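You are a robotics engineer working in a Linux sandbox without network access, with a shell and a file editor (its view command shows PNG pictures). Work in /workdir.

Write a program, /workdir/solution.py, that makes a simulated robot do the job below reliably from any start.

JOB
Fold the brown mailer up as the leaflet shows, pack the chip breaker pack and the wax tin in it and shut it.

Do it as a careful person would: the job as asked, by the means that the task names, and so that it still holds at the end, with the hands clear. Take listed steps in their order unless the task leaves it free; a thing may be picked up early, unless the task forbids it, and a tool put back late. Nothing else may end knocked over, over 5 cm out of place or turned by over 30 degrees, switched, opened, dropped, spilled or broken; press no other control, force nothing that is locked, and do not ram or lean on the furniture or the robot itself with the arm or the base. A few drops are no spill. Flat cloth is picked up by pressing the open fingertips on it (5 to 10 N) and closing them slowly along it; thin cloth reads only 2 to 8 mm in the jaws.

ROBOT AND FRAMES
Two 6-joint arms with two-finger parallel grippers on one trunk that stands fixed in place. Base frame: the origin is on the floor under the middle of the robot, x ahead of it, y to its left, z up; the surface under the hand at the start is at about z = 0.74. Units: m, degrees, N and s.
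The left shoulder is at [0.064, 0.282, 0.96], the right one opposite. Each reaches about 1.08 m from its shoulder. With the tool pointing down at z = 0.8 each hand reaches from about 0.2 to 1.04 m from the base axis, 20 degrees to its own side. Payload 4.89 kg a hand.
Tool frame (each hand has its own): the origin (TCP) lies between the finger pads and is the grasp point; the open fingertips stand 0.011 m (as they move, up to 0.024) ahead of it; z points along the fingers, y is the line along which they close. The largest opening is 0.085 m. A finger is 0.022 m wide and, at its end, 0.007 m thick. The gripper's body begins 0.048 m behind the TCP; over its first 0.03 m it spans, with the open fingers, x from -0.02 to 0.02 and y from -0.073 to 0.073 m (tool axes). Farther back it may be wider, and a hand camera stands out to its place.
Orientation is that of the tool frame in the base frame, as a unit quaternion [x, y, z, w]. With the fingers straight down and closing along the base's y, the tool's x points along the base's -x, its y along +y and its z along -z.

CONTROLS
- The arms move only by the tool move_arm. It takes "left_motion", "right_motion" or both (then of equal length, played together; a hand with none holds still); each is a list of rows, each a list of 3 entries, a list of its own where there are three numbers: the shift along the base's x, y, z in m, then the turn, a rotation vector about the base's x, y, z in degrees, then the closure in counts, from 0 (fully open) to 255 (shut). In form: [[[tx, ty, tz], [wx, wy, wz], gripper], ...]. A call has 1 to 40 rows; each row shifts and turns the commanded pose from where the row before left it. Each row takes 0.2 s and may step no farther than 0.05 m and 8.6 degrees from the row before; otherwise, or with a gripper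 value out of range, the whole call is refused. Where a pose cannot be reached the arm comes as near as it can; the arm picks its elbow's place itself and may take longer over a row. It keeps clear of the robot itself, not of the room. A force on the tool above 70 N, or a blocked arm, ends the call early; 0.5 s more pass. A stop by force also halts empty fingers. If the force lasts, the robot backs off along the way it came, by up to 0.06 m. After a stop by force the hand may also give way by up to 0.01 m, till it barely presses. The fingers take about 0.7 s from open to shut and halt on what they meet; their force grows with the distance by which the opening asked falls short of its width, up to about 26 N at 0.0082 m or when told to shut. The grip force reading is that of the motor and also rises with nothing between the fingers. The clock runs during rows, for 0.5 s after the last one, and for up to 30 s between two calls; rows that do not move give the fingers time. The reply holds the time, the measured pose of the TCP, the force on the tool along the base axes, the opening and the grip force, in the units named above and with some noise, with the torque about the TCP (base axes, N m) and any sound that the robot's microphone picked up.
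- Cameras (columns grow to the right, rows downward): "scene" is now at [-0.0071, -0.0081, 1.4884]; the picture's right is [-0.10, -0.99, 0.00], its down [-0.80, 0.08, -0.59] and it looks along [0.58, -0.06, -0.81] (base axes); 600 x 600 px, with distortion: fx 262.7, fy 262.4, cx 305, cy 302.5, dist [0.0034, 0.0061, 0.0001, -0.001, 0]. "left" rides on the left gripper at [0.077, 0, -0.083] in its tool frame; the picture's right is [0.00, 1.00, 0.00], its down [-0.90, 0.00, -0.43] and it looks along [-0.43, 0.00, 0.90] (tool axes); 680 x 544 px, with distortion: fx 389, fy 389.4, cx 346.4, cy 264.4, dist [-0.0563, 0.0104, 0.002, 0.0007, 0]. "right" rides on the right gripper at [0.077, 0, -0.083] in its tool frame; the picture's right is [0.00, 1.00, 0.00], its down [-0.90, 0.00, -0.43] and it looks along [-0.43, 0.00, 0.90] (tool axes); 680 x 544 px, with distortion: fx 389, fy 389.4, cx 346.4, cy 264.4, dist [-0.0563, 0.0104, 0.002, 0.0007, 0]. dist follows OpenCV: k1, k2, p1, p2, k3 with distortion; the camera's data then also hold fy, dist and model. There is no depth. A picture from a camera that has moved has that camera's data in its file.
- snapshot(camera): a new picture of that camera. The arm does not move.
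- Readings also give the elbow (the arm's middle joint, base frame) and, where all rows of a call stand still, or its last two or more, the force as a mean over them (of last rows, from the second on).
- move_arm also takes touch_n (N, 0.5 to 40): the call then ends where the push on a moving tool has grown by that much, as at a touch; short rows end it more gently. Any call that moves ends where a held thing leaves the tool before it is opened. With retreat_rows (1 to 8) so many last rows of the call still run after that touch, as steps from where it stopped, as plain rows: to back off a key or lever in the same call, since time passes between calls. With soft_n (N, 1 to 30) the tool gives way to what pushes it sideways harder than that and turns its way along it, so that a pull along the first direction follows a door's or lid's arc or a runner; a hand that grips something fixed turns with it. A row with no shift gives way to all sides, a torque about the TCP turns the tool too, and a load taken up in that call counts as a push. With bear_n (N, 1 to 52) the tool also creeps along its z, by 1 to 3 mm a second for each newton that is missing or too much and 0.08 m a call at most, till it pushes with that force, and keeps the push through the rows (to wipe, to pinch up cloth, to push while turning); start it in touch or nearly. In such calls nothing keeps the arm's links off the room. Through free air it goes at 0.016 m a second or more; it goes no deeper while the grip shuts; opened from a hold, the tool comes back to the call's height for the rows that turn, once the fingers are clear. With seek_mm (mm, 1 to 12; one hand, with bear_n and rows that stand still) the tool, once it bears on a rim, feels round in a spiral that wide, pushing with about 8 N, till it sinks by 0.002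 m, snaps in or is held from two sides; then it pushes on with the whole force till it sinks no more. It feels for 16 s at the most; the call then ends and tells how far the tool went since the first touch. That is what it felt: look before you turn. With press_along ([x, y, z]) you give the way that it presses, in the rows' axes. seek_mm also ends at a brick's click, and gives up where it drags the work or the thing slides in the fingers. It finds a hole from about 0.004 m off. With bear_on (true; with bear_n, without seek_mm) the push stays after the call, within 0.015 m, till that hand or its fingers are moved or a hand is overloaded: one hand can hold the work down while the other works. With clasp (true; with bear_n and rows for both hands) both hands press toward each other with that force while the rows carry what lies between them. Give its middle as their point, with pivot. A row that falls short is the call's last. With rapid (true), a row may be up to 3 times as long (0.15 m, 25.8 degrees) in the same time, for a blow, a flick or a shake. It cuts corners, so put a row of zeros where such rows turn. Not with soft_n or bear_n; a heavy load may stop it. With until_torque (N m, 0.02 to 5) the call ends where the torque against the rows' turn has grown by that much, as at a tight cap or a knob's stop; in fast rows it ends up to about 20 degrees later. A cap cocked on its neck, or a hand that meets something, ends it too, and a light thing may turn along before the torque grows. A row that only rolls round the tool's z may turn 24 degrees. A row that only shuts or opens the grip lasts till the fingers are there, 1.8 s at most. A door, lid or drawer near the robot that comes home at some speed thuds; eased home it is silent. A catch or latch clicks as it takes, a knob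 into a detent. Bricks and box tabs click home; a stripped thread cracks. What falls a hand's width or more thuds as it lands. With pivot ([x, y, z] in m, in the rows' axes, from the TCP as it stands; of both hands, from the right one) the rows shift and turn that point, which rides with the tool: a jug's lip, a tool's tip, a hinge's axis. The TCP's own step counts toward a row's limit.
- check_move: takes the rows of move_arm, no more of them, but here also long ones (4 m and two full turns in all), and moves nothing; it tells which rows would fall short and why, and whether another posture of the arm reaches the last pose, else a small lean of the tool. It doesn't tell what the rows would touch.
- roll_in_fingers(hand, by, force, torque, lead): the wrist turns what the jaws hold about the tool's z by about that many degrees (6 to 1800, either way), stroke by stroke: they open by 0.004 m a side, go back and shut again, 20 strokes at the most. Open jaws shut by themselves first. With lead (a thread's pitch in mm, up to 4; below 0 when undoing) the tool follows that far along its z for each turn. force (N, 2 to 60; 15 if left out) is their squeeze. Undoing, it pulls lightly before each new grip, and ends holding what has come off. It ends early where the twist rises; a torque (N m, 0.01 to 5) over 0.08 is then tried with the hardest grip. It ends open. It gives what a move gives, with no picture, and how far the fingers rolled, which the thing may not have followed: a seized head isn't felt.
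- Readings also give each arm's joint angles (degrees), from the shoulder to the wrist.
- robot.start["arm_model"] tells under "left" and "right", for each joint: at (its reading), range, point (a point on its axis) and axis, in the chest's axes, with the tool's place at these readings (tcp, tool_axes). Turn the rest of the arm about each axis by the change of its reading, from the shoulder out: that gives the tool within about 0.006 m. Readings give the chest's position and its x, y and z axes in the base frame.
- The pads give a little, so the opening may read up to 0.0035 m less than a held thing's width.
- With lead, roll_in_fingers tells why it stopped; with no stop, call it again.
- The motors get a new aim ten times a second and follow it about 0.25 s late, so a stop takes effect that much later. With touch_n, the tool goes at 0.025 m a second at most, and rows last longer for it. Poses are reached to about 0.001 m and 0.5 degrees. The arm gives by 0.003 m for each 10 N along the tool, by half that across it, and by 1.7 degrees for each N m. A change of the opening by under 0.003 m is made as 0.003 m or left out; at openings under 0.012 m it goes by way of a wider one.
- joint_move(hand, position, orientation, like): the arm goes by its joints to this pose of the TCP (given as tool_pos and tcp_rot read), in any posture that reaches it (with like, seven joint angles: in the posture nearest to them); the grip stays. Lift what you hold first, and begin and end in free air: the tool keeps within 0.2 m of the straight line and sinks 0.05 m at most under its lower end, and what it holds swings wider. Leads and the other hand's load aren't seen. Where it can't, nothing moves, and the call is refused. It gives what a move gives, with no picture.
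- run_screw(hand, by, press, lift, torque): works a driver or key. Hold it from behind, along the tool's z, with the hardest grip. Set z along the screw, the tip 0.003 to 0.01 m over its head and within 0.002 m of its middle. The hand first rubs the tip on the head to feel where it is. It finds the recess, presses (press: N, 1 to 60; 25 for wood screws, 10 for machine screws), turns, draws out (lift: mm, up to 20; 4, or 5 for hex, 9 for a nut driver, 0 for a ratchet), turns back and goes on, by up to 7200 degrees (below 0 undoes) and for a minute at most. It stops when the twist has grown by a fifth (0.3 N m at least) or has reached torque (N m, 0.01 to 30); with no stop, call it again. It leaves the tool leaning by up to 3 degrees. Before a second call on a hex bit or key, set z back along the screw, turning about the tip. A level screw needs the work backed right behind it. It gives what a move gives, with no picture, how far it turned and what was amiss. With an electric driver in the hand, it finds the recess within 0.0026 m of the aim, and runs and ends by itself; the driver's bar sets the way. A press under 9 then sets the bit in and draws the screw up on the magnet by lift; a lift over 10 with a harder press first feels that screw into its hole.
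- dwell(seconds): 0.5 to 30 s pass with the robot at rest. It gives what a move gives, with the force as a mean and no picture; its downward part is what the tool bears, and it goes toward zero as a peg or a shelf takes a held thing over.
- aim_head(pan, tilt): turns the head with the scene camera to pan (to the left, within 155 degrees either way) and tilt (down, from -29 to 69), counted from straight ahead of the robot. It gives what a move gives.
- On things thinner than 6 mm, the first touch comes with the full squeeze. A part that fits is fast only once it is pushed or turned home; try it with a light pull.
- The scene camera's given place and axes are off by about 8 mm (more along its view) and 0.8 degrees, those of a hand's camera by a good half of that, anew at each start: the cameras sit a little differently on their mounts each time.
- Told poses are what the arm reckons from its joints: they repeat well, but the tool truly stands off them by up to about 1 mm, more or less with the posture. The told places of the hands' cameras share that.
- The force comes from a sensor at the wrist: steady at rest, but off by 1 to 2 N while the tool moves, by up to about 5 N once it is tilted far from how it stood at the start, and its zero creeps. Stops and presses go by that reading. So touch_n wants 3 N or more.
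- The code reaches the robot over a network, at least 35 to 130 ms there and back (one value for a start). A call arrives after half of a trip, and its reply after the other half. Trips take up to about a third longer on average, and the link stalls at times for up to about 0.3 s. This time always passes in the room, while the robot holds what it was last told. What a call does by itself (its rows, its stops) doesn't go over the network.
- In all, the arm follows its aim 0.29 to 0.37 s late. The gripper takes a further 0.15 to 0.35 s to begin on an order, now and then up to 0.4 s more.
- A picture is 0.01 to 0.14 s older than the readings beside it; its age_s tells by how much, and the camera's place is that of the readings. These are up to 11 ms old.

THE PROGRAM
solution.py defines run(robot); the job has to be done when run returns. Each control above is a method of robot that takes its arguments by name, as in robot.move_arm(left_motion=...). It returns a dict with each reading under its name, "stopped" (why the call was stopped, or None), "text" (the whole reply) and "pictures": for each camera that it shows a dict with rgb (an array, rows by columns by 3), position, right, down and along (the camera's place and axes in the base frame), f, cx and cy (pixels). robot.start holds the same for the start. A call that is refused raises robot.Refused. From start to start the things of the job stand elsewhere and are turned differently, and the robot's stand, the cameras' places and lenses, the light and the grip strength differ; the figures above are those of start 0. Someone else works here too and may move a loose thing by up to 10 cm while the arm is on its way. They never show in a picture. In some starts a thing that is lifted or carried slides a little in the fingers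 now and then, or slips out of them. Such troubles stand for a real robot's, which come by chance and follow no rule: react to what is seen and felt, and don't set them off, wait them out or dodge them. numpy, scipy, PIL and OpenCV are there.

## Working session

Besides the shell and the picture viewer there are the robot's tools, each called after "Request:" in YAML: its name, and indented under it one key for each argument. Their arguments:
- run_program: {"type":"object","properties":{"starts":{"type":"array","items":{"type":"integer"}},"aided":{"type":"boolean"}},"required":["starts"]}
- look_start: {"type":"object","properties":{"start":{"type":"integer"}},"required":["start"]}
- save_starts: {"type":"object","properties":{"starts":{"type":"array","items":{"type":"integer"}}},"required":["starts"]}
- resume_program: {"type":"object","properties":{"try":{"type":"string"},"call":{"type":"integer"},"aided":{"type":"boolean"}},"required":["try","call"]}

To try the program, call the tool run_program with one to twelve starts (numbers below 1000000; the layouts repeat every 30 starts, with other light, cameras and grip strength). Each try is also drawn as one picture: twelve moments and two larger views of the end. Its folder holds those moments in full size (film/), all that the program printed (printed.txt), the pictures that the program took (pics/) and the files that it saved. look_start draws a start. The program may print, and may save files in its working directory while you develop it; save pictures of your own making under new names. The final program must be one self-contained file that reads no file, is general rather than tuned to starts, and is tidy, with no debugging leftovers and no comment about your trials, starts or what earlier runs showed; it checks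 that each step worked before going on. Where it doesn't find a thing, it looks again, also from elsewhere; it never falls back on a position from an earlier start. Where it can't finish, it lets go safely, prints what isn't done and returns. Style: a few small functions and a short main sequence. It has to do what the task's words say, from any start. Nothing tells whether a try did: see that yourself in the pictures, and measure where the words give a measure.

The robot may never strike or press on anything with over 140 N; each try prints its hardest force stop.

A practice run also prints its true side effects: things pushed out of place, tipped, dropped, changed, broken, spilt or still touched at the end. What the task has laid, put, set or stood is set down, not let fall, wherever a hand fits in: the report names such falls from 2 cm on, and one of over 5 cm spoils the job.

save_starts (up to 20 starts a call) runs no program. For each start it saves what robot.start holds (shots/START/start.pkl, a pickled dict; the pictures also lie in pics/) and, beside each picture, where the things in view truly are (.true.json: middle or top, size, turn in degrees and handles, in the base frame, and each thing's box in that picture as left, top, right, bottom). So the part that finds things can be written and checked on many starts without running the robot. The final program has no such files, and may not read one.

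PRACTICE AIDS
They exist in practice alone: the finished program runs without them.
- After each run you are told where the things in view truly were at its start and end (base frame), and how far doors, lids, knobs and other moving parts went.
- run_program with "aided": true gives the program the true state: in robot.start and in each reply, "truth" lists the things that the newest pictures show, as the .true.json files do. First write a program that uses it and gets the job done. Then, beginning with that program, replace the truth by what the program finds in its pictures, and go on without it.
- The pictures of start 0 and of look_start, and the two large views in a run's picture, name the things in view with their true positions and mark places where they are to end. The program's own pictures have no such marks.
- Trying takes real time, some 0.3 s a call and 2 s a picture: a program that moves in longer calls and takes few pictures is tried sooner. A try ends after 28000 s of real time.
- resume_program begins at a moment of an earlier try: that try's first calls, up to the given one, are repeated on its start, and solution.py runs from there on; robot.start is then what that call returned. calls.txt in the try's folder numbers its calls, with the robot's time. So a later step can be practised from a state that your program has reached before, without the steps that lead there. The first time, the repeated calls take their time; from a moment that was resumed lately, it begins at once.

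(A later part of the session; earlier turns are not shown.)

Request:
run_program:
  starts: [30,31,35,38,39,41,44,47,54,57,58,59]

```text
start 30: the program ran to its end; ended at 890 s after 396 calls; force stops 0; side effects: none; picture: runs/052_start30/film.png
truly, at the start (base frame, m): brown mailer middle [0.551, -0.008, 0.741], turned -103.0 degrees; chip breaker pack middle [0.938, 0.156, 0.748], turned -34.0 degrees; brown mailer inside top [0.555, -0.009, 0.743], turned -103.0 degrees; wax tin middle [0.621, -0.23, 0.748], turned 21.0 degrees; brown mailer right inner wall middle [0.507, -0.196, 0.741], turned to 0.0 degrees (shut 90.0, open 0.0); brown mailer right wall top middle [0.515, -0.165, 0.741], turned to 0.0 degrees (shut 90.0, open 0.0); brown mailer right back ear middle [0.604, -0.143, 0.741], turned to 0.0 degrees (shut 90.0, open 0.0); brown mailer right outer wall middle [0.522, -0.133, 0.741], turned to -0.0 degrees (shut 90.0, open 0.0); brown mailer right lid wing middle [0.688, -0.152, 0.741], turned to 0.0 degrees (shut 90.0, open 0.0); brown mailer right front ear middle [0.444, -0.105, 0.741], turned to -0.0 degrees (shut 90.0, open 0.0); brown mailer back wall middle [0.633, -0.027, 0.741], turned to -0.0 degrees (shut 90.0, open 0.0); brown mailer left inner wall middle [0.595, 0.18, 0.741], turned to 0.0 degrees (shut 90.0, open 0.0); brown mailer lid middle [0.712, -0.046, 0.741], turned to -0.0 degrees (shut 90.0, open 0.0); brown mailer left wall top middle [0.588, 0.148, 0.741], turned to 0.0 degrees (shut 90.0, open 0.0); brown mailer front wall middle [0.47, 0.011, 0.741], turned to 0.0 degrees (shut 90.0, open 0.0); brown mailer left outer wall middle [0.58, 0.116, 0.741], turned to -0.0 degrees (shut 90.0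, open 0.0)
truly, at the end (base frame, m): brown mailer middle [0.602, -0.012, 0.741], turned -109.0 degrees; chip breaker pack middle [0.602, -0.014, 0.751], turned -109.0 degrees; brown mailer inside top [0.605, -0.014, 0.743], turned -109.0 degrees; wax tin middle [0.606, -0.012, 0.767], turned 21.0 degrees; brown mailer right wall top middle [0.57, -0.102, 0.8], turned to 92.0 degrees (shut 90.0, open 0.0); brown mailer left wall top middle [0.633, 0.077, 0.801], turned to 87.8 degrees (shut 90.0, open 0.0); brown mailer right lid wing middle [0.574, -0.092, 0.778], turned to 98.5 degrees (shut 90.0, open 0.0); brown mailer right outer wall middle [0.569, -0.105, 0.771], turned to 89.5 degrees (shut 90.0, open 0.0); brown mailer left lid wing middle [0.63, 0.067, 0.778], turned to 95.7 degrees (shut 90.0, open 0.0); brown mailer left outer wall middle [0.634, 0.08, 0.771], turned to 89.5 degrees (shut 90.0, open 0.0); brown mailer right inner wall middle [0.571, -0.099, 0.771], turned to 87.3 degrees (shut 90.0, open 0.0); brown mailer left inner wall middle [0.632, 0.074, 0.772], turned to 91.5 degrees (shut 90.0, open 0.0); brown mailer right back ear middle [0.598, -0.112, 0.769], turned to 89.5 degrees (shut 90.0, open 0.0); brown mailer right front ear middle [0.541, -0.092, 0.77], turned to 89.5 degrees (shut 90.0, open 0.0); brown mailer lid middle [0.602, -0.013, 0.799], turned to 90.3 degrees (shut 90.0, open 0.0); brown mailer back wall middle [0.652, -0.03, 0.771], turned to 91.2 degrees (shut 90.0, open 0.0)
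truly, parts that move: brown mailer right inner wall turns from 90 (shut) to 0 (open) degrees: 0 at the start, -0.1 to 119.1 on the way, 87.3 at the end; brown mailer right wall top turns from 90 (shut) to 0 (open) degrees: 0 at the start, 0 to 95.9 on the way, 92 at the end; brown mailer right back ear turns from 90 (shut) to 0 (open) degrees: 0 at the start, -1.2 to 153.3 on the way, 89.5 at the end; brown mailer right outer wall turns from 90 (shut) to 0 (open) degrees: -0 at the start, -0.1 to 90.5 on the way, 89.5 at the end; brown mailer right lid wing turns from 90 (shut) to 0 (open) degrees: 0 at the start, -1 to 166 on the way, 98.5 at the end; brown mailer right front ear turns from 90 (shut) to 0 (open) degrees: -0 at the start, -0.2 to 158.3 on the way, 89.5 at the end; brown mailer back wall turns from 90 (shut) to 0 (open) degrees: -0 at the start, -0 to 135.3 on the way, 91.2 at the end; brown mailer left inner wall turns from 90 (shut) to 0 (open) degrees: 0 at the start, 0 to 110.7 on the way, 91.5 at the end
The mailer is folded, packed and shut.

start 31: the program ran to its end; ended at 876 s after 383 calls; force stops 0; side effects: none; picture: runs/052_start31/film.png
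truly, at the start (base frame, m): brown mailer middle [0.402, -0.019, 0.741], turned -88.0 degrees; chip breaker pack middle [0.592, 0.2, 0.748], turned -13.0 degrees; brown mailer inside top [0.406, -0.019, 0.743], turned -88.0 degrees; wax tin middle [0.635, -0.208, 0.748], turned 15.0 degrees; brown mailer left lid wing middle [0.564, 0.096, 0.741], turned to 0.0 degrees (shut 90.0, open 0.0); brown mailer left back ear middle [0.48, 0.103, 0.741], turned to 0.0 degrees (shut 90.0, open 0.0); brown mailer left inner wall middle [0.395, 0.174, 0.741], turned to 0.0 degrees (shut 90.0, open 0.0); brown mailer left wall top middle [0.396, 0.142, 0.741], turned to 0.0 degrees (shut 90.0, open 0.0); brown mailer left outer wall middle [0.397, 0.109, 0.741], turned to -0.0 degrees (shut 90.0, open 0.0); brown mailer lid middle [0.567, -0.013, 0.741], turned to -0.0 degrees (shut 90.0, open 0.0); brown mailer back wall middle [0.486, -0.016, 0.741], turned to -0.0 degrees (shut 90.0, open 0.0); short lattice strip middle [0.503, 0.407, 0.75], turned -2.0 degrees; brown mailer tuck flap middle [0.645, -0.01, 0.741], turned to -0.0 degrees (shut 90.0, open 0.0); brown mailer left front ear middle [0.315, 0.097, 0.741], turned to -0.0 degrees (shut 90.0, open 0.0); brown mailer right inner wall middle [0.409, -0.212, 0.741], turned to 0.0 degrees (shut 90.0, open 0.0); brown mailer right back ear middle [0.488, -0.134, 0.741], turned to 0.0 degrees (shut 90.0, open 0.0)
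truly, at the end (base frame, m): brown mailer middle [0.415, -0.022, 0.741], turned -87.0 degrees; chip breaker pack middle [0.414, -0.026, 0.751], turned -86.0 degrees; brown mailer inside top [0.419, -0.022, 0.743], turned -87.0 degrees; wax tin middle [0.42, -0.023, 0.767], turned 15.0 degrees; brown mailer right wall top middle [0.42, -0.118, 0.8], turned to 92.5 degrees (shut 90.0, open 0.0); brown mailer left wall top middle [0.411, 0.073, 0.801], turned to 89.6 degrees (shut 90.0, open 0.0); brown mailer right lid wing middle [0.42, -0.106, 0.778], turned to 97.6 degrees (shut 90.0, open 0.0); brown mailer right outer wall middle [0.42, -0.121, 0.771], turned to 89.5 degrees (shut 90.0, open 0.0); brown mailer left outer wall middle [0.411, 0.076, 0.771], turned to 89.5 degrees (shut 90.0, open 0.0); brown mailer left lid wing middle [0.412, 0.061, 0.778], turned to 98.2 degrees (shut 90.0, open 0.0); brown mailer right inner wall middle [0.42, -0.114, 0.771], turned to 86.8 degrees (shut 90.0, open 0.0); brown mailer left inner wall middle [0.411, 0.069, 0.772], turned to 89.7 degrees (shut 90.0, open 0.0); brown mailer right back ear middle [0.449, -0.116, 0.769], turned to 89.5 degrees (shut 90.0, open 0.0); brown mailer left front ear middle [0.38, 0.071, 0.77], turned to 89.5 degrees (shut 90.0, open 0.0); brown mailer right front ear middle [0.389, -0.119, 0.77], turned to 89.5 degrees (shut 90.0, open 0.0); brown mailer lid middle [0.416, -0.022, 0.799], turned to 90.4 degrees (shut 90.0, open 0.0)
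truly, parts that move: brown mailer left lid wing turns from 90 (shut) to 0 (open) degrees: 0 at the start, 0 to 165.4 on the way, 98.2 at the end; brown mailer left back ear turns from 90 (shut) to 0 (open) degrees: 0 at the start, -1.2 to 153.8 on the way, 90.5 at the end; brown mailer left inner wall turns from 90 (shut) to 0 (open) degrees: 0 at the start, 0 to 115.8 on the way, 89.7 at the end; brown mailer left wall top turns from 90 (shut) to 0 (open) degrees: 0 at the start, 0 to 95.7 on the way, 89.6 at the end; brown mailer left outer wall turns from 90 (shut) to 0 (open) degrees: -0 at the start, -0.2 to 90.5 on the way, 89.5 at the end; brown mailer lid turns from 90 (shut) to 0 (open) degrees: -0 at the start, -6.5 to 90.4 on the way, 90.4 at the end; brown mailer back wall turns from 90 (shut) to 0 (open) degrees: -0 at the start, -0 to 135.3 on the way, 91.2 at the end; brown mailer tuck flap turns from 90 (shut) to 0 (open) degrees: -0 at the start, -0.7 to 110.3 on the way, 89.2 at the end
The mailer is folded, packed and shut.

start 35: the program ran to its end; ended at 911 s after 403 calls; force stops 0; side effects: none; picture: runs/052_start35/film.png
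truly, at the start (base frame, m): brown mailer middle [0.315, 0.067, 0.741], turned -68.0 degrees; chip breaker pack middle [0.484, 0.421, 0.748], turned -109.0 degrees; brown mailer inside top [0.318, 0.068, 0.743], turned -68.0 degrees; wax tin middle [0.549, -0.082, 0.748], turned 166.0 degrees; short lattice strip middle [0.453, 0.557, 0.75], turned -2.0 degrees; brown mailer right lid wing middle [0.509, 0.028, 0.741], turned to 0.0 degrees (shut 90.0, open 0.0); brown mailer right back ear middle [0.435, -0.013, 0.741], turned to 0.0 degrees (shut 90.0, open 0.0); short lattice strip middle [0.457, 0.603, 0.75], turned -1.0 degrees; brown mailer right inner wall middle [0.387, -0.112, 0.741], turned to 0.0 degrees (shut 90.0, open 0.0); brown mailer right wall top middle [0.375, -0.082, 0.741], turned to 0.0 degrees (shut 90.0, open 0.0); short lattice strip middle [0.461, 0.649, 0.75], turned 0.0 degrees; brown mailer right outer wall middle [0.362, -0.052, 0.741], turned to -0.0 degrees (shut 90.0, open 0.0); mailer leaflet middle [0.764, 0.177, 0.873], turned -87.0 degrees; brown mailer lid middle [0.468, 0.129, 0.741], turned to -0.0 degrees (shut 90.0, open 0.0); brown mailer left lid wing middle [0.428, 0.229, 0.741], turned to 0.0 degrees (shut 90.0, open 0.0); brown mailer tuck flap middle [0.541, 0.158, 0.741], turned to -0.0 degrees (shut 90.0, open 0.0)
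truly, at the end (base frame, m): brown mailer middle [0.407, 0.074, 0.741], turned -97.0 degrees; chip breaker pack middle [0.408, 0.073, 0.751], turned -97.0 degrees; brown mailer inside top [0.411, 0.073, 0.743], turned -97.0 degrees; wax tin middle [0.413, 0.077, 0.767], turned 166.0 degrees; brown mailer right wall top middle [0.395, -0.021, 0.8], turned to 92.4 degrees (shut 90.0, open 0.0); brown mailer left wall top middle [0.419, 0.168, 0.8], turned to 92.0 degrees (shut 90.0, open 0.0); brown mailer right outer wall middle [0.394, -0.024, 0.771], turned to 89.5 degrees (shut 90.0, open 0.0); brown mailer right lid wing middle [0.397, -0.009, 0.777], turned to 98.7 degrees (shut 90.0, open 0.0); brown mailer left outer wall middle [0.42, 0.172, 0.771], turned to 89.5 degrees (shut 90.0, open 0.0); brown mailer left lid wing middle [0.418, 0.157, 0.777], turned to 98.5 degrees (shut 90.0, open 0.0); brown mailer right inner wall middle [0.395, -0.017, 0.771], turned to 86.9 degrees (shut 90.0, open 0.0); brown mailer right back ear middle [0.424, -0.024, 0.769], turned to 89.5 degrees (shut 90.0, open 0.0); brown mailer left inner wall middle [0.419, 0.165, 0.771], turned to 87.3 degrees (shut 90.0, open 0.0); brown mailer right front ear middle [0.364, -0.017, 0.77], turned to 89.5 degrees (shut 90.0, open 0.0); brown mailer lid middle [0.407, 0.074, 0.798], turned to 91.2 degrees (shut 90.0, open 0.0); brown mailer back wall middle [0.46, 0.067, 0.771], turned to 91.2 degrees (shut 90.0, open 0.0)
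truly, parts that move: brown mailer right lid wing turns from 90 (shut) to 0 (open) degrees: 0 at the start, -1.1 to 166 on the way, 98.7 at the end; brown mailer right back ear turns from 90 (shut) to 0 (open) degrees: 0 at the start, -1.1 to 153.5 on the way, 89.5 at the end; brown mailer right inner wall turns from 90 (shut) to 0 (open) degrees: 0 at the start, 0 to 118.9 on the way, 86.9 at the end; brown mailer right wall top turns from 90 (shut) to 0 (open) degrees: 0 at the start, -0.1 to 97.5 on the way, 92.4 at the end; brown mailer right outer wall turns from 90 (shut) to 0 (open) degrees: -0 at the start, -0.1 to 90.5 on the way, 89.5 at the end; brown mailer lid turns from 90 (shut) to 0 (open) degrees: -0 at the start, -7.8 to 91.2 on the way, 91.2 at the end; brown mailer left lid wing turns from 90 (shut) to 0 (open) degrees: 0 at the start, 0 to 165.8 on the way, 98.5 at the end; brown mailer tuck flap turns from 90 (shut) to 0 (open) degrees: -0 at the start, -0.1 to 111.7 on the way, 88.3 at the end
The mailer is folded, packed and shut.

start 38: the program ran to its end; ended at 907 s after 385 calls; force stops 0; side effects: none; picture: runs/052_start38/film.png
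truly, at the start (base frame, m): brown mailer middle [0.483, 0.024, 0.741], turned -96.0 degrees; chip breaker pack middle [0.687, 0.286, 0.748], turned -11.0 degrees; brown mailer inside top [0.487, 0.024, 0.743], turned -96.0 degrees; wax tin middle [0.566, -0.334, 0.748], turned 76.0 degrees; short lattice strip middle [0.603, 0.407, 0.75], turned -2.0 degrees; brown mailer left lid wing middle [0.659, 0.116, 0.741], turned to 0.0 degrees (shut 90.0, open 0.0); short lattice strip middle [0.607, 0.453, 0.75], turned -1.0 degrees; brown mailer right inner wall middle [0.464, -0.168, 0.741], turned to 0.0 degrees (shut 90.0, open 0.0); brown mailer left back ear middle [0.577, 0.134, 0.741], turned to 0.0 degrees (shut 90.0, open 0.0); brown mailer right lid wing middle [0.638, -0.1, 0.741], turned to 0.0 degrees (shut 90.0, open 0.0); brown mailer right back ear middle [0.553, -0.102, 0.741], turned to 0.0 degrees (shut 90.0, open 0.0); brown mailer left inner wall middle [0.503, 0.216, 0.741], turned to 0.0 degrees (shut 90.0, open 0.0); brown mailer right wall top middle [0.467, -0.136, 0.741], turned to 0.0 degrees (shut 90.0, open 0.0); short lattice strip middle [0.611, 0.499, 0.75], turned 0.0 degrees; brown mailer left wall top middle [0.499, 0.184, 0.741], turned to 0.0 degrees (shut 90.0, open 0.0); brown mailer right outer wall middle [0.471, -0.103, 0.741], turned to -0.0 degrees (shut 90.0, open 0.0)
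truly, at the end (base frame, m): brown mailer middle [0.503, -0.032, 0.741], turned -89.0 degrees; chip breaker pack middle [0.505, -0.036, 0.751], turned -90.0 degrees; brown mailer inside top [0.507, -0.032, 0.743], turned -89.0 degrees; wax tin middle [0.509, -0.03, 0.767], turned 76.0 degrees; brown mailer left wall top middle [0.502, 0.063, 0.801], turned to 88.7 degrees (shut 90.0, open 0.0); brown mailer right wall top middle [0.504, -0.127, 0.8], turned to 90.5 degrees (shut 90.0, open 0.0); brown mailer left lid wing middle [0.502, 0.051, 0.778], turned to 99.1 degrees (shut 90.0, open 0.0); brown mailer left outer wall middle [0.502, 0.066, 0.771], turned to 89.5 degrees (shut 90.0, open 0.0); brown mailer right lid wing middle [0.504, -0.116, 0.778], turned to 98.4 degrees (shut 90.0, open 0.0); brown mailer right outer wall middle [0.504, -0.131, 0.771], turned to 89.5 degrees (shut 90.0, open 0.0); brown mailer left inner wall middle [0.502, 0.059, 0.772], turned to 90.6 degrees (shut 90.0, open 0.0); brown mailer right inner wall middle [0.504, -0.124, 0.771], turned to 88.8 degrees (shut 90.0, open 0.0); brown mailer right back ear middle [0.533, -0.127, 0.769], turned to 89.5 degrees (shut 90.0, open 0.0); brown mailer right front ear middle [0.473, -0.128, 0.77], turned to 89.5 degrees (shut 90.0, open 0.0); brown mailer lid middle [0.503, -0.032, 0.799], turned to 90.2 degrees (shut 90.0, open 0.0); brown mailer back wall middle [0.556, -0.032, 0.771], turned to 91.2 degrees (shut 90.0, open 0.0)
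truly, parts that move: brown mailer left lid wing turns from 90 (shut) to 0 (open) degrees: 0 at the start, 0 to 166.7 on the way, 99.1 at the end; brown mailer right inner wall turns from 90 (shut) to 0 (open) degrees: 0 at the start, -0.1 to 119.4 on the way, 88.8 at the end; brown mailer left back ear turns from 90 (shut) to 0 (open) degrees: 0 at the start, -1 to 154.2 on the way, 90.1 at the end; brown mailer right lid wing turns from 90 (shut) to 0 (open) degrees: 0 at the start, -1.3 to 165.4 on the way, 98.4 at the end; brown mailer right back ear turns from 90 (shut) to 0 (open) degrees: 0 at the start, -1 to 153.3 on the way, 89.5 at the end; brown mailer left inner wall turns from 90 (shut) to 0 (open) degrees: 0 at the start, 0 to 111.6 on the way, 90.6 at the end; brown mailer right wall top turns from 90 (shut) to 0 (open) degrees: 0 at the start, -0.1 to 95.5 on the way, 90.5 at the end; brown mailer left wall top turns from 90 (shut) to 0 (open) degrees: 0 at the start, 0 to 95.6 on the way, 88.7 at the end
The mailer is folded, packed and shut.

start 39: the program ran to its end; ended at 1001 s after 463 calls; force stops 0; side effects: none; picture: runs/052_start39/film.png
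truly, at the start (base frame, m): brown mailer middle [0.559, 0.063, 0.741], turned -118.0 degrees; chip breaker pack middle [0.908, 0.114, 0.748], turned -134.0 degrees; brown mailer inside top [0.563, 0.061, 0.743], turned -118.0 degrees; wax tin middle [0.484, -0.226, 0.748], turned -124.0 degrees; brown mailer left front ear middle [0.543, 0.206, 0.741], turned to -0.0 degrees (shut 90.0, open 0.0); ball of twine middle [0.704, -0.435, 0.775], turned -135.0 degrees; brown mailer left inner wall middle [0.65, 0.233, 0.741], turned to 0.0 degrees (shut 90.0, open 0.0); brown mailer left wall top middle [0.635, 0.205, 0.741], turned to 0.0 degrees (shut 90.0, open 0.0); brown mailer left outer wall middle [0.62, 0.176, 0.741], turned to -0.0 degrees (shut 90.0, open 0.0); brown mailer front wall middle [0.486, 0.102, 0.741], turned to 0.0 degrees (shut 90.0, open 0.0); mailer leaflet middle [0.862, -0.191, 0.873], turned -144.0 degrees; brown mailer right lid wing middle [0.655, -0.111, 0.741], turned to 0.0 degrees (shut 90.0, open 0.0); brown mailer left back ear middle [0.688, 0.129, 0.741], turned to 0.0 degrees (shut 90.0, open 0.0); brown mailer right back ear middle [0.576, -0.08, 0.741], turned to 0.0 degrees (shut 90.0, open 0.0); brown mailer right inner wall middle [0.469, -0.108, 0.741], turned to 0.0 degrees (shut 90.0, open 0.0); brown mailer right wall top middle [0.484, -0.079, 0.741], turned to 0.0 degrees (shut 90.0, open 0.0)
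truly, at the end (base frame, m): brown mailer middle [0.575, 0.012, 0.741], turned -101.0 degrees; chip breaker pack middle [0.577, 0.012, 0.751], turned -100.0 degrees; brown mailer inside top [0.579, 0.011, 0.743], turned -101.0 degrees; wax tin middle [0.581, 0.013, 0.767], turned -125.0 degrees; brown mailer right wall top middle [0.557, -0.081, 0.8], turned to 92.4 degrees (shut 90.0, open 0.0); brown mailer left wall top middle [0.593, 0.106, 0.801], turned to 90.3 degrees (shut 90.0, open 0.0); brown mailer right outer wall middle [0.556, -0.085, 0.771], turned to 89.5 degrees (shut 90.0, open 0.0); brown mailer right lid wing middle [0.56, -0.07, 0.777], turned to 97.8 degrees (shut 90.0, open 0.0); brown mailer right inner wall middle [0.557, -0.078, 0.771], turned to 86.9 degrees (shut 90.0, open 0.0); brown mailer left outer wall middle [0.594, 0.109, 0.771], turned to 89.5 degrees (shut 90.0, open 0.0); brown mailer right back ear middle [0.586, -0.087, 0.769], turned to 89.5 degrees (shut 90.0, open 0.0); brown mailer left lid wing middle [0.592, 0.094, 0.777], turned to 98.9 degrees (shut 90.0, open 0.0); brown mailer right front ear middle [0.527, -0.075, 0.77], turned to 89.5 degrees (shut 90.0, open 0.0); brown mailer left inner wall middle [0.592, 0.102, 0.771], turned to 89.0 degrees (shut 90.0, open 0.0); brown mailer lid middle [0.575, 0.012, 0.798], turned to 91.2 degrees (shut 90.0, open 0.0); brown mailer back wall middle [0.627, 0.002, 0.771], turned to 91.2 degrees (shut 90.0, open 0.0)
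truly, parts that move: brown mailer left front ear turns from 90 (shut) to 0 (open) degrees: -0 at the start, -0.4 to 157.2 on the way, 90.8 at the end; brown mailer left inner wall turns from 90 (shut) to 0 (open) degrees: 0 at the start, 0 to 110.5 on the way, 89 at the end; brown mailer left wall top turns from 90 (shut) to 0 (open) degrees: 0 at the start, 0 to 97.2 on the way, 90.3 at the end; brown mailer left outer wall turns from 90 (shut) to 0 (open) degrees: -0 at the start, -0.1 to 90.5 on the way, 89.5 at the end; brown mailer front wall turns from 90 (shut) to 0 (open) degrees: 0 at the start, 0 to 134.4 on the way, 89.2 at the end; brown mailer right lid wing turns from 90 (shut) to 0 (open) degrees: 0 at the start, -0.8 to 164.8 on the way, 97.8 at the end; brown mailer left back ear turns from 90 (shut) to 0 (open) degrees: 0 at the start, -1.1 to 153.6 on the way, 90.4 at the end; brown mailer right back ear turns from 90 (shut) to 0 (open) degrees: 0 at the start, -1.1 to 154.1 on the way, 89.5 at the end
pack_breakers: the chip breaker pack is not well held
pack_breakers: the chip breaker pack is not well held
The mailer is folded, packed and shut.

start 41: the program ran to its end; ended at 905 s after 408 calls; force stops 0; side effects: none; picture: runs/052_start41/film.png
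truly, at the start (base frame, m): brown mailer middle [0.325, -0.061, 0.741], turned -123.0 degrees; chip breaker pack middle [0.48, 0.229, 0.748], turned -161.0 degrees; brown mailer inside top [0.328, -0.063, 0.743], turned -123.0 degrees; wax tin middle [0.662, -0.294, 0.748], turned 105.0 degrees; ball of twine middle [0.805, -0.31, 0.775], turned -90.0 degrees; brown mailer tuck flap middle [0.529, -0.194, 0.741], turned to -0.0 degrees (shut 90.0, open 0.0); brown mailer lid middle [0.463, -0.151, 0.741], turned to -0.0 degrees (shut 90.0, open 0.0); mailer leaflet middle [0.77, 0.025, 0.873], turned -88.0 degrees; brown mailer left inner wall middle [0.431, 0.101, 0.741], turned to 0.0 degrees (shut 90.0, open 0.0); brown mailer right lid wing middle [0.404, -0.242, 0.741], turned to 0.0 degrees (shut 90.0, open 0.0); brown mailer left lid wing middle [0.523, -0.061, 0.741], turned to 0.0 degrees (shut 90.0, open 0.0); brown mailer left wall top middle [0.413, 0.074, 0.741], turned to 0.0 degrees (shut 90.0, open 0.0); brown mailer left back ear middle [0.459, -0.006, 0.741], turned to 0.0 degrees (shut 90.0, open 0.0); brown mailer left outer wall middle [0.395, 0.046, 0.741], turned to -0.0 degrees (shut 90.0, open 0.0); brown mailer back wall middle [0.395, -0.106, 0.741], turned to -0.0 degrees (shut 90.0, open 0.0); brown mailer left front ear middle [0.321, 0.084, 0.741], turned to -0.0 degrees (shut 90.0, open 0.0)
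truly, at the end (base frame, m): brown mailer middle [0.424, -0.079, 0.741], turned -81.0 degrees; chip breaker pack middle [0.426, -0.082, 0.751], turned 99.0 degrees; brown mailer inside top [0.427, -0.079, 0.743], turned -81.0 degrees; wax tin middle [0.427, -0.077, 0.767], turned 105.0 degrees; brown mailer right wall top middle [0.438, -0.173, 0.8], turned to 91.7 degrees (shut 90.0, open 0.0); brown mailer left wall top middle [0.409, 0.015, 0.8], turned to 90.6 degrees (shut 90.0, open 0.0); brown mailer right outer wall middle [0.439, -0.177, 0.771], turned to 89.5 degrees (shut 90.0, open 0.0); brown mailer right lid wing middle [0.437, -0.162, 0.777], turned to 98.0 degrees (shut 90.0, open 0.0); brown mailer left outer wall middle [0.408, 0.018, 0.771], turned to 89.5 degrees (shut 90.0, open 0.0); brown mailer left lid wing middle [0.411, 0.004, 0.777], turned to 97.7 degrees (shut 90.0, open 0.0); brown mailer right inner wall middle [0.437, -0.169, 0.771], turned to 87.6 degrees (shut 90.0, open 0.0); brown mailer right back ear middle [0.467, -0.169, 0.769], turned to 89.5 degrees (shut 90.0, open 0.0); brown mailer left inner wall middle [0.41, 0.011, 0.771], turned to 88.7 degrees (shut 90.0, open 0.0); brown mailer right front ear middle [0.408, -0.178, 0.77], turned to 89.5 degrees (shut 90.0, open 0.0); brown mailer lid middle [0.424, -0.079, 0.798], turned to 91.2 degrees (shut 90.0, open 0.0); brown mailer back wall middle [0.476, -0.071, 0.771], turned to 91.2 degrees (shut 90.0, open 0.0)
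truly, parts that move: brown mailer tuck flap turns from 90 (shut) to 0 (open) degrees: -0 at the start, -0 to 111 on the way, 88.3 at the end; brown mailer lid turns from 90 (shut) to 0 (open) degrees: -0 at the start, -7.2 to 91.3 on the way, 91.2 at the end; brown mailer left inner wall turns from 90 (shut) to 0 (open) degrees: 0 at the start, 0 to 107.5 on the way, 88.7 at the end; brown mailer right lid wing turns from 90 (shut) to 0 (open) degrees: 0 at the start, -0.7 to 164.9 on the way, 98 at the end; brown mailer left lid wing turns from 90 (shut) to 0 (open) degrees: 0 at the start, 0 to 164.6 on the way, 97.7 at the end; brown mailer left wall top turns from 90 (shut) to 0 (open) degrees: 0 at the start, 0 to 95.2 on the way, 90.6 at the end; brown mailer left back ear turns from 90 (shut) to 0 (open) degrees: 0 at the start, -1 to 155.3 on the way, 90.7 at the end; brown mailer left outer wall turns from 90 (shut) to 0 (open) degrees: -0 at the start, -0.2 to 90.5 on the way, 89.5 at the end
The mailer is folded, packed and shut.

start 44: the program ran to its end; ended at 919 s after 404 calls; force stops 0; side effects: none; picture: runs/052_start44/film.png
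truly, at the start (base frame, m): brown mailer middle [0.402, -0.137, 0.741], turned -59.0 degrees; chip breaker pack middle [0.495, 0.309, 0.748], turned 64.0 degrees; brown mailer inside top [0.406, -0.135, 0.743], turned -59.0 degrees; wax tin middle [0.625, -0.29, 0.748], turned -109.0 degrees; brown mailer right inner wall middle [0.503, -0.302, 0.741], turned to 0.0 degrees (shut 90.0, open 0.0); brown mailer right wall top middle [0.486, -0.275, 0.741], turned to 0.0 degrees (shut 90.0, open 0.0); brown mailer right outer wall middle [0.469, -0.247, 0.741], turned to -0.0 degrees (shut 90.0, open 0.0); brown mailer right front ear middle [0.394, -0.281, 0.741], turned to -0.0 degrees (shut 90.0, open 0.0); brown mailer left lid wing middle [0.488, 0.042, 0.741], turned to 0.0 degrees (shut 90.0, open 0.0); brown mailer tuck flap middle [0.611, -0.011, 0.741], turned to -0.0 degrees (shut 90.0, open 0.0); brown mailer right back ear middle [0.534, -0.196, 0.741], turned to 0.0 degrees (shut 90.0, open 0.0); brown mailer lid middle [0.544, -0.051, 0.741], turned to -0.0 degrees (shut 90.0, open 0.0); brown mailer left back ear middle [0.411, 0.007, 0.741], turned to 0.0 degrees (shut 90.0, open 0.0); brown mailer back wall middle [0.474, -0.094, 0.741], turned to -0.0 degrees (shut 90.0, open 0.0); brown mailer right lid wing middle [0.601, -0.144, 0.741], turned to 0.0 degrees (shut 90.0, open 0.0); mailer leaflet middle [0.813, -0.078, 0.873], turned -95.0 degrees
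truly, at the end (base frame, m): brown mailer middle [0.457, -0.092, 0.741], turned -86.0 degrees; chip breaker pack middle [0.458, -0.094, 0.751], turned 94.0 degrees; brown mailer inside top [0.461, -0.091, 0.743], turned -86.0 degrees; wax tin middle [0.46, -0.09, 0.767], turned -109.0 degrees; brown mailer right wall top middle [0.465, -0.187, 0.8], turned to 92.4 degrees (shut 90.0, open 0.0); brown mailer left wall top middle [0.45, 0.003, 0.801], turned to 89.2 degrees (shut 90.0, open 0.0); brown mailer right outer wall middle [0.465, -0.19, 0.771], turned to 89.5 degrees (shut 90.0, open 0.0); brown mailer left outer wall middle [0.45, 0.007, 0.771], turned to 89.5 degrees (shut 90.0, open 0.0); brown mailer right lid wing middle [0.465, -0.175, 0.777], turned to 98.2 degrees (shut 90.0, open 0.0); brown mailer left lid wing middle [0.452, -0.008, 0.777], turned to 97.7 degrees (shut 90.0, open 0.0); brown mailer right inner wall middle [0.465, -0.183, 0.771], turned to 86.9 degrees (shut 90.0, open 0.0); brown mailer left inner wall middle [0.45, 0.0, 0.772], turned to 90.1 degrees (shut 90.0, open 0.0); brown mailer right back ear middle [0.494, -0.184, 0.769], turned to 89.5 degrees (shut 90.0, open 0.0); brown mailer right front ear middle [0.434, -0.189, 0.77], turned to 89.5 degrees (shut 90.0, open 0.0); brown mailer lid middle [0.458, -0.092, 0.798], turned to 91.3 degrees (shut 90.0, open 0.0); brown mailer back wall middle [0.511, -0.087, 0.771], turned to 91.1 degrees (shut 90.0, open 0.0)
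truly, parts that move: brown mailer right inner wall turns from 90 (shut) to 0 (open) degrees: 0 at the start, 0 to 114.1 on the way, 86.9 at the end; brown mailer right wall top turns from 90 (shut) to 0 (open) degrees: 0 at the start, 0 to 98.3 on the way, 92.4 at the end; brown mailer right outer wall turns from 90 (shut) to 0 (open) degrees: -0 at the start, -0.1 to 90.5 on the way, 89.5 at the end; brown mailer right front ear turns from 90 (shut) to 0 (open) degrees: -0 at the start, -0.2 to 157.2 on the way, 89.5 at the end; brown mailer left lid wing turns from 90 (shut) to 0 (open) degrees: 0 at the start, 0 to 165 on the way, 97.7 at the end; brown mailer tuck flap turns from 90 (shut) to 0 (open) degrees: -0 at the start, -0 to 108.8 on the way, 88.3 at the end; brown mailer right back ear turns from 90 (shut) to 0 (open) degrees: 0 at the start, -1.2 to 155 on the way, 89.5 at the end; brown mailer lid turns from 90 (shut) to 0 (open) degrees: -0 at the start, -7 to 91.3 on the way, 91.3 at the end
The mailer is folded, packed and shut.

start 47: the program ran to its end; ended at 872 s after 389 calls; force stops 0; side effects: none; picture: runs/052_start47/film.png
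truly, at the start (base frame, m): brown mailer middle [0.317, -0.005, 0.741], turned -109.0 degrees; chip breaker pack middle [0.534, 0.291, 0.748], turned 30.0 degrees; brown mailer inside top [0.32, -0.006, 0.743], turned -109.0 degrees; wax tin middle [0.429, -0.289, 0.748], turned 83.0 degrees; mailer leaflet middle [0.767, 0.132, 0.873], turned -89.0 degrees; ball of twine middle [0.805, -0.31, 0.775], turned -90.0 degrees; short lattice strip middle [0.453, 0.457, 0.75], turned -2.0 degrees; short lattice strip middle [0.457, 0.503, 0.75], turned -1.0 degrees; brown mailer tuck flap middle [0.546, -0.086, 0.741], turned to -0.0 degrees (shut 90.0, open 0.0); brown mailer right lid wing middle [0.437, -0.163, 0.741], turned to 0.0 degrees (shut 90.0, open 0.0); short lattice strip middle [0.461, 0.549, 0.75], turned 0.0 degrees; brown mailer left lid wing middle [0.509, 0.042, 0.741], turned to 0.0 degrees (shut 90.0, open 0.0); short lattice strip middle [0.465, 0.595, 0.75], turned 1.0 degrees; brown mailer lid middle [0.473, -0.06, 0.741], turned to -0.0 degrees (shut 90.0, open 0.0); brown mailer left inner wall middle [0.381, 0.177, 0.741], turned to 0.0 degrees (shut 90.0, open 0.0)
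truly, at the end (base frame, m): brown mailer middle [0.4, -0.008, 0.741], turned -94.0 degrees; chip breaker pack middle [0.401, -0.009, 0.751], turned 85.0 degrees; brown mailer inside top [0.404, -0.008, 0.743], turned -94.0 degrees; wax tin middle [0.405, -0.005, 0.767], turned 83.0 degrees; brown mailer right wall top middle [0.393, -0.102, 0.8], turned to 92.1 degrees (shut 90.0, open 0.0); brown mailer left wall top middle [0.407, 0.087, 0.801], turned to 89.3 degrees (shut 90.0, open 0.0); brown mailer right outer wall middle [0.393, -0.106, 0.771], turned to 89.5 degrees (shut 90.0, open 0.0); brown mailer right lid wing middle [0.394, -0.091, 0.777], turned to 97.7 degrees (shut 90.0, open 0.0); brown mailer left outer wall middle [0.407, 0.091, 0.771], turned to 89.5 degrees (shut 90.0, open 0.0); brown mailer left lid wing middle [0.407, 0.076, 0.777], turned to 97.2 degrees (shut 90.0, open 0.0); brown mailer right inner wall middle [0.393, -0.099, 0.771], turned to 87.2 degrees (shut 90.0, open 0.0); brown mailer right back ear middle [0.422, -0.105, 0.769], turned to 89.5 degrees (shut 90.0, open 0.0); brown mailer left inner wall middle [0.407, 0.084, 0.772], turned to 90.0 degrees (shut 90.0, open 0.0); brown mailer right front ear middle [0.362, -0.1, 0.77], turned to 89.5 degrees (shut 90.0, open 0.0); brown mailer lid middle [0.4, -0.008, 0.798], turned to 91.2 degrees (shut 90.0, open 0.0); brown mailer back wall middle [0.453, -0.011, 0.771], turned to 91.2 degrees (shut 90.0, open 0.0)
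truly, parts that move: brown mailer tuck flap turns from 90 (shut) to 0 (open) degrees: -0 at the start, -0 to 114.8 on the way, 88.3 at the end; brown mailer right lid wing turns from 90 (shut) to 0 (open) degrees: 0 at the start, -0.8 to 164.6 on the way, 97.7 at the end; brown mailer left lid wing turns from 90 (shut) to 0 (open) degrees: 0 at the start, 0 to 164 on the way, 97.2 at the end; brown mailer lid turns from 90 (shut) to 0 (open) degrees: -0 at the start, -6.5 to 91.2 on the way, 91.2 at the end; brown mailer left inner wall turns from 90 (shut) to 0 (open) degrees: 0 at the start, 0 to 119.2 on the way, 90 at the end; brown mailer left wall top turns from 90 (shut) to 0 (open) degrees: 0 at the start, 0 to 95.7 on the way, 89.3 at the end; brown mailer right back ear turns from 90 (shut) to 0 (open) degrees: 0 at the start, -1.1 to 154.3 on the way, 89.5 at the end; brown mailer left back ear turns from 90 (shut) to 0 (open) degrees: 0 at the start, -1.1 to 153.9 on the way, 90.6 at the end
The mailer is folded, packed and shut.

start 54: the program ran to its end; ended at 810 s after 356 calls; force stops 0; side effects: none; picture: runs/052_start54/film.png
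truly, at the start (base frame, m): brown mailer middle [0.401, 0.195, 0.741], turned -57.0 degrees; chip breaker pack middle [0.658, 0.413, 0.748], turned 132.0 degrees; brown mailer inside top [0.404, 0.197, 0.743], turned -57.0 degrees; wax tin middle [0.582, -0.144, 0.748], turned -106.0 degrees; brown mailer left lid wing middle [0.481, 0.377, 0.741], turned to 0.0 degrees (shut 90.0, open 0.0); brown mailer right inner wall middle [0.506, 0.033, 0.741], turned to 0.0 degrees (shut 90.0, open 0.0); brown mailer left back ear middle [0.405, 0.339, 0.741], turned to 0.0 degrees (shut 90.0, open 0.0); short lattice strip middle [0.503, 0.557, 0.75], turned -2.0 degrees; brown mailer right wall top middle [0.488, 0.06, 0.741], turned to 0.0 degrees (shut 90.0, open 0.0); brown mailer lid middle [0.539, 0.285, 0.741], turned to -0.0 degrees (shut 90.0, open 0.0); brown mailer right outer wall middle [0.47, 0.088, 0.741], turned to -0.0 degrees (shut 90.0, open 0.0); brown mailer tuck flap middle [0.605, 0.328, 0.741], turned to -0.0 degrees (shut 90.0, open 0.0); brown mailer right back ear middle [0.534, 0.14, 0.741], turned to 0.0 degrees (shut 90.0, open 0.0); short lattice strip middle [0.507, 0.603, 0.75], turned -1.0 degrees; walnut brace middle [0.348, 0.557, 0.75], turned 2.0 degrees; mailer leaflet middle [0.814, 0.093, 0.873], turned -90.0 degrees
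truly, at the end (base frame, m): brown mailer middle [0.472, 0.233, 0.741], turned -93.0 degrees; chip breaker pack middle [0.658, 0.413, 0.748], turned 132.0 degrees; brown mailer inside top [0.476, 0.233, 0.743], turned -93.0 degrees; wax tin middle [0.582, -0.144, 0.748], turned -106.0 degrees; brown mailer right lid wing middle [0.522, 0.121, 0.853], turned to -0.7 degrees (shut 90.0, open 0.0); brown mailer left lid wing middle [0.534, 0.338, 0.853], turned to 0.1 degrees (shut 90.0, open 0.0); brown mailer tuck flap middle [0.53, 0.23, 0.931], turned to 0.9 degrees (shut 90.0, open 0.0); brown mailer right wall top middle [0.466, 0.138, 0.8], turned to 93.5 degrees (shut 90.0, open 0.0); brown mailer left wall top middle [0.478, 0.328, 0.801], turned to 90.5 degrees (shut 90.0, open 0.0); brown mailer lid middle [0.528, 0.23, 0.853], turned to -1.2 degrees (shut 90.0, open 0.0); brown mailer right outer wall middle [0.466, 0.135, 0.771], turned to 89.5 degrees (shut 90.0, open 0.0); brown mailer left outer wall middle [0.478, 0.331, 0.771], turned to 89.5 degrees (shut 90.0, open 0.0); brown mailer right inner wall middle [0.467, 0.142, 0.771], turned to 85.8 degrees (shut 90.0, open 0.0); brown mailer left inner wall middle [0.477, 0.324, 0.771], turned to 88.9 degrees (shut 90.0, open 0.0); brown mailer right back ear middle [0.497, 0.136, 0.77], turned to 89.5 degrees (shut 90.0, open 0.0); brown mailer left back ear middle [0.508, 0.326, 0.77], turned to 89.5 degrees (shut 90.0, open 0.0)
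truly, parts that move: brown mailer left lid wing turns from 90 (shut) to 0 (open) degrees: 0 at the start, 0 to 0.2 on the way, 0.1 at the end; brown mailer right inner wall turns from 90 (shut) to 0 (open) degrees: 0 at the start, -0.1 to 119 on the way, 85.8 at the end; brown mailer left back ear turns from 90 (shut) to 0 (open) degrees: 0 at the start, -1.2 to 154.5 on the way, 89.5 at the end; brown mailer right wall top turns from 90 (shut) to 0 (open) degrees: 0 at the start, 0 to 96.8 on the way, 93.5 at the end; brown mailer lid turns from 90 (shut) to 0 (open) degrees: -0 at the start, -4.2 to 10.2 on the way, -1.2 at the end; brown mailer right outer wall turns from 90 (shut) to 0 (open) degrees: -0 at the start, -0.1 to 90.5 on the way, 89.5 at the end; brown mailer tuck flap turns from 90 (shut) to 0 (open) degrees: -0 at the start, -1.5 to 2.2 on the way, 0.9 at the end; brown mailer right back ear turns from 90 (shut) to 0 (open) degrees: 0 at the start, -1.2 to 153.1 on the way, 89.5 at the end
pack_breakers: the arm does not get there
pack_breakers: the arm does not get there
pack_breakers: the arm does not get there
pack_breakers: the arm does not get there
Stopped: pack_breakers keeps failing. Not done: pack_breakers, pack_tin, fold_wing, fold_wing, bend_tuck, shut_lid

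start 57: the program ran to its end; ended at 931 s after 410 calls; force stops 0; side effects: none; picture: runs/052_start57/film.png
truly, at the start (base frame, m): brown mailer middle [0.597, 0.062, 0.741], turned -108.0 degrees; chip breaker pack middle [0.895, 0.155, 0.748], turned 123.0 degrees; brown mailer inside top [0.601, 0.061, 0.743], turned -108.0 degrees; wax tin middle [0.423, -0.239, 0.748], turned 34.0 degrees; brown mailer left inner wall middle [0.655, 0.246, 0.741], turned to 0.0 degrees (shut 90.0, open 0.0); brown mailer left wall top middle [0.646, 0.216, 0.741], turned to 0.0 degrees (shut 90.0, open 0.0); brown mailer left outer wall middle [0.636, 0.184, 0.741], turned to -0.0 degrees (shut 90.0, open 0.0); brown mailer left front ear middle [0.555, 0.2, 0.741], turned to -0.0 degrees (shut 90.0, open 0.0); brown mailer left back ear middle [0.711, 0.151, 0.741], turned to 0.0 degrees (shut 90.0, open 0.0); brown mailer left lid wing middle [0.788, 0.116, 0.741], turned to 0.0 degrees (shut 90.0, open 0.0); brown mailer front wall middle [0.518, 0.087, 0.741], turned to -0.0 degrees (shut 90.0, open 0.0); brown mailer back wall middle [0.677, 0.037, 0.741], turned to -0.0 degrees (shut 90.0, open 0.0); walnut brace middle [0.887, 0.395, 0.75], turned -43.0 degrees; mailer leaflet middle [0.925, -0.196, 0.873], turned -139.0 degrees; brown mailer lid middle [0.755, 0.012, 0.741], turned to -0.0 degrees (shut 90.0, open 0.0); brown mailer right inner wall middle [0.539, -0.122, 0.741], turned to 0.0 degrees (shut 90.0, open 0.0)
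truly, at the end (base frame, m): brown mailer middle [0.594, -0.034, 0.741], turned -93.0 degrees; chip breaker pack middle [0.595, -0.035, 0.751], turned 87.0 degrees; brown mailer inside top [0.598, -0.034, 0.743], turned -93.0 degrees; wax tin middle [0.599, -0.033, 0.767], turned 34.0 degrees; brown mailer left wall top middle [0.6, 0.061, 0.801], turned to 89.0 degrees (shut 90.0, open 0.0); brown mailer right wall top middle [0.589, -0.129, 0.801], turned to 89.3 degrees (shut 90.0, open 0.0); brown mailer left lid wing middle [0.599, 0.05, 0.779], turned to 97.4 degrees (shut 90.0, open 0.0); brown mailer left outer wall middle [0.6, 0.065, 0.771], turned to 89.5 degrees (shut 90.0, open 0.0); brown mailer right lid wing middle [0.59, -0.118, 0.779], turned to 97.7 degrees (shut 90.0, open 0.0); brown mailer right outer wall middle [0.589, -0.132, 0.771], turned to 89.5 degrees (shut 90.0, open 0.0); brown mailer left inner wall middle [0.6, 0.057, 0.772], turned to 90.3 degrees (shut 90.0, open 0.0); brown mailer right inner wall middle [0.589, -0.125, 0.772], turned to 90.0 degrees (shut 90.0, open 0.0); brown mailer right back ear middle [0.619, -0.13, 0.769], turned to 89.5 degrees (shut 90.0, open 0.0); brown mailer right front ear middle [0.558, -0.127, 0.77], turned to 89.5 degrees (shut 90.0, open 0.0); brown mailer lid middle [0.595, -0.034, 0.8], turned to 89.1 degrees (shut 90.0, open 0.0); brown mailer back wall middle [0.648, -0.037, 0.771], turned to 91.2 degrees (shut 90.0, open 0.0)
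truly, parts that move: brown mailer left inner wall turns from 90 (shut) to 0 (open) degrees: 0 at the start, 0 to 112.6 on the way, 90.3 at the end; brown mailer left wall top turns from 90 (shut) to 0 (open) degrees: 0 at the start, 0 to 93.1 on the way, 89 at the end; brown mailer left outer wall turns from 90 (shut) to 0 (open) degrees: -0 at the start, -0.2 to 90.5 on the way, 89.5 at the end; brown mailer left front ear turns from 90 (shut) to 0 (open) degrees: -0 at the start, -0.2 to 158 on the way, 91.1 at the end; brown mailer left back ear turns from 90 (shut) to 0 (open) degrees: 0 at the start, -1.2 to 152.8 on the way, 90.7 at the end; brown mailer left lid wing turns from 90 (shut) to 0 (open) degrees: 0 at the start, 0 to 163.8 on the way, 97.4 at the end; brown mailer front wall turns from 90 (shut) to 0 (open) degrees: -0 at the start, -0 to 133.6 on the way, 89.1 at the end; brown mailer back wall turns from 90 (shut) to 0 (open) degrees: -0 at the start, -0.1 to 135.2 on the way, 91.2 at the end
The mailer is folded, packed and shut.

start 58: the program ran to its end; ended at 1019 s after 444 calls; force stops 0; side effects: none; picture: runs/052_start58/film.png
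truly, at the start (base frame, m): brown mailer middle [0.658, 0.009, 0.741], turned -98.0 degrees; chip breaker pack middle [0.833, 0.181, 0.748], turned -8.0 degrees; brown mailer inside top [0.662, 0.008, 0.743], turned -98.0 degrees; wax tin middle [0.428, -0.188, 0.748], turned -173.0 degrees; brown mailer right front ear middle [0.56, -0.097, 0.741], turned to -0.0 degrees (shut 90.0, open 0.0); brown mailer right inner wall middle [0.631, -0.183, 0.741], turned to 0.0 degrees (shut 90.0, open 0.0); brown mailer right wall top middle [0.636, -0.151, 0.741], turned to 0.0 degrees (shut 90.0, open 0.0); brown mailer right outer wall middle [0.64, -0.118, 0.741], turned to -0.0 degrees (shut 90.0, open 0.0); brown mailer left inner wall middle [0.686, 0.2, 0.741], turned to 0.0 degrees (shut 90.0, open 0.0); brown mailer left front ear middle [0.594, 0.138, 0.741], turned to -0.0 degrees (shut 90.0, open 0.0); brown mailer left wall top middle [0.681, 0.168, 0.741], turned to 0.0 degrees (shut 90.0, open 0.0); brown mailer left outer wall middle [0.676, 0.135, 0.741], turned to -0.0 degrees (shut 90.0, open 0.0); brown mailer right back ear middle [0.723, -0.12, 0.741], turned to 0.0 degrees (shut 90.0, open 0.0); brown mailer front wall middle [0.576, 0.02, 0.741], turned to 0.0 degrees (shut 90.0, open 0.0); brown mailer left back ear middle [0.756, 0.115, 0.741], turned to 0.0 degrees (shut 90.0, open 0.0); brown mailer back wall middle [0.741, -0.003, 0.741], turned to -0.0 degrees (shut 90.0, open 0.0)
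truly, at the end (base frame, m): brown mailer middle [0.598, -0.124, 0.741], turned -86.0 degrees; chip breaker pack middle [0.6, -0.125, 0.751], turned -85.0 degrees; brown mailer inside top [0.602, -0.124, 0.743], turned -86.0 degrees; wax tin middle [0.604, -0.123, 0.767], turned -173.0 degrees; brown mailer left wall top middle [0.591, -0.029, 0.801], turned to 87.7 degrees (shut 90.0, open 0.0); brown mailer right wall top middle [0.605, -0.219, 0.8], turned to 92.3 degrees (shut 90.0, open 0.0); brown mailer left outer wall middle [0.591, -0.026, 0.771], turned to 89.5 degrees (shut 90.0, open 0.0); brown mailer left lid wing middle [0.593, -0.041, 0.778], turned to 98.6 degrees (shut 90.0, open 0.0); brown mailer right lid wing middle [0.605, -0.208, 0.778], turned to 98.2 degrees (shut 90.0, open 0.0); brown mailer right outer wall middle [0.605, -0.223, 0.771], turned to 89.5 degrees (shut 90.0, open 0.0); brown mailer left inner wall middle [0.592, -0.033, 0.772], turned to 91.6 degrees (shut 90.0, open 0.0); brown mailer right inner wall middle [0.605, -0.215, 0.771], turned to 87.0 degrees (shut 90.0, open 0.0); brown mailer right back ear middle [0.635, -0.217, 0.769], turned to 89.5 degrees (shut 90.0, open 0.0); brown mailer right front ear middle [0.574, -0.221, 0.77], turned to 89.5 degrees (shut 90.0, open 0.0); mailer leaflet middle [0.86, -0.336, 0.873], turned -130.0 degrees; brown mailer lid middle [0.599, -0.124, 0.799], turned to 90.4 degrees (shut 90.0, open 0.0)
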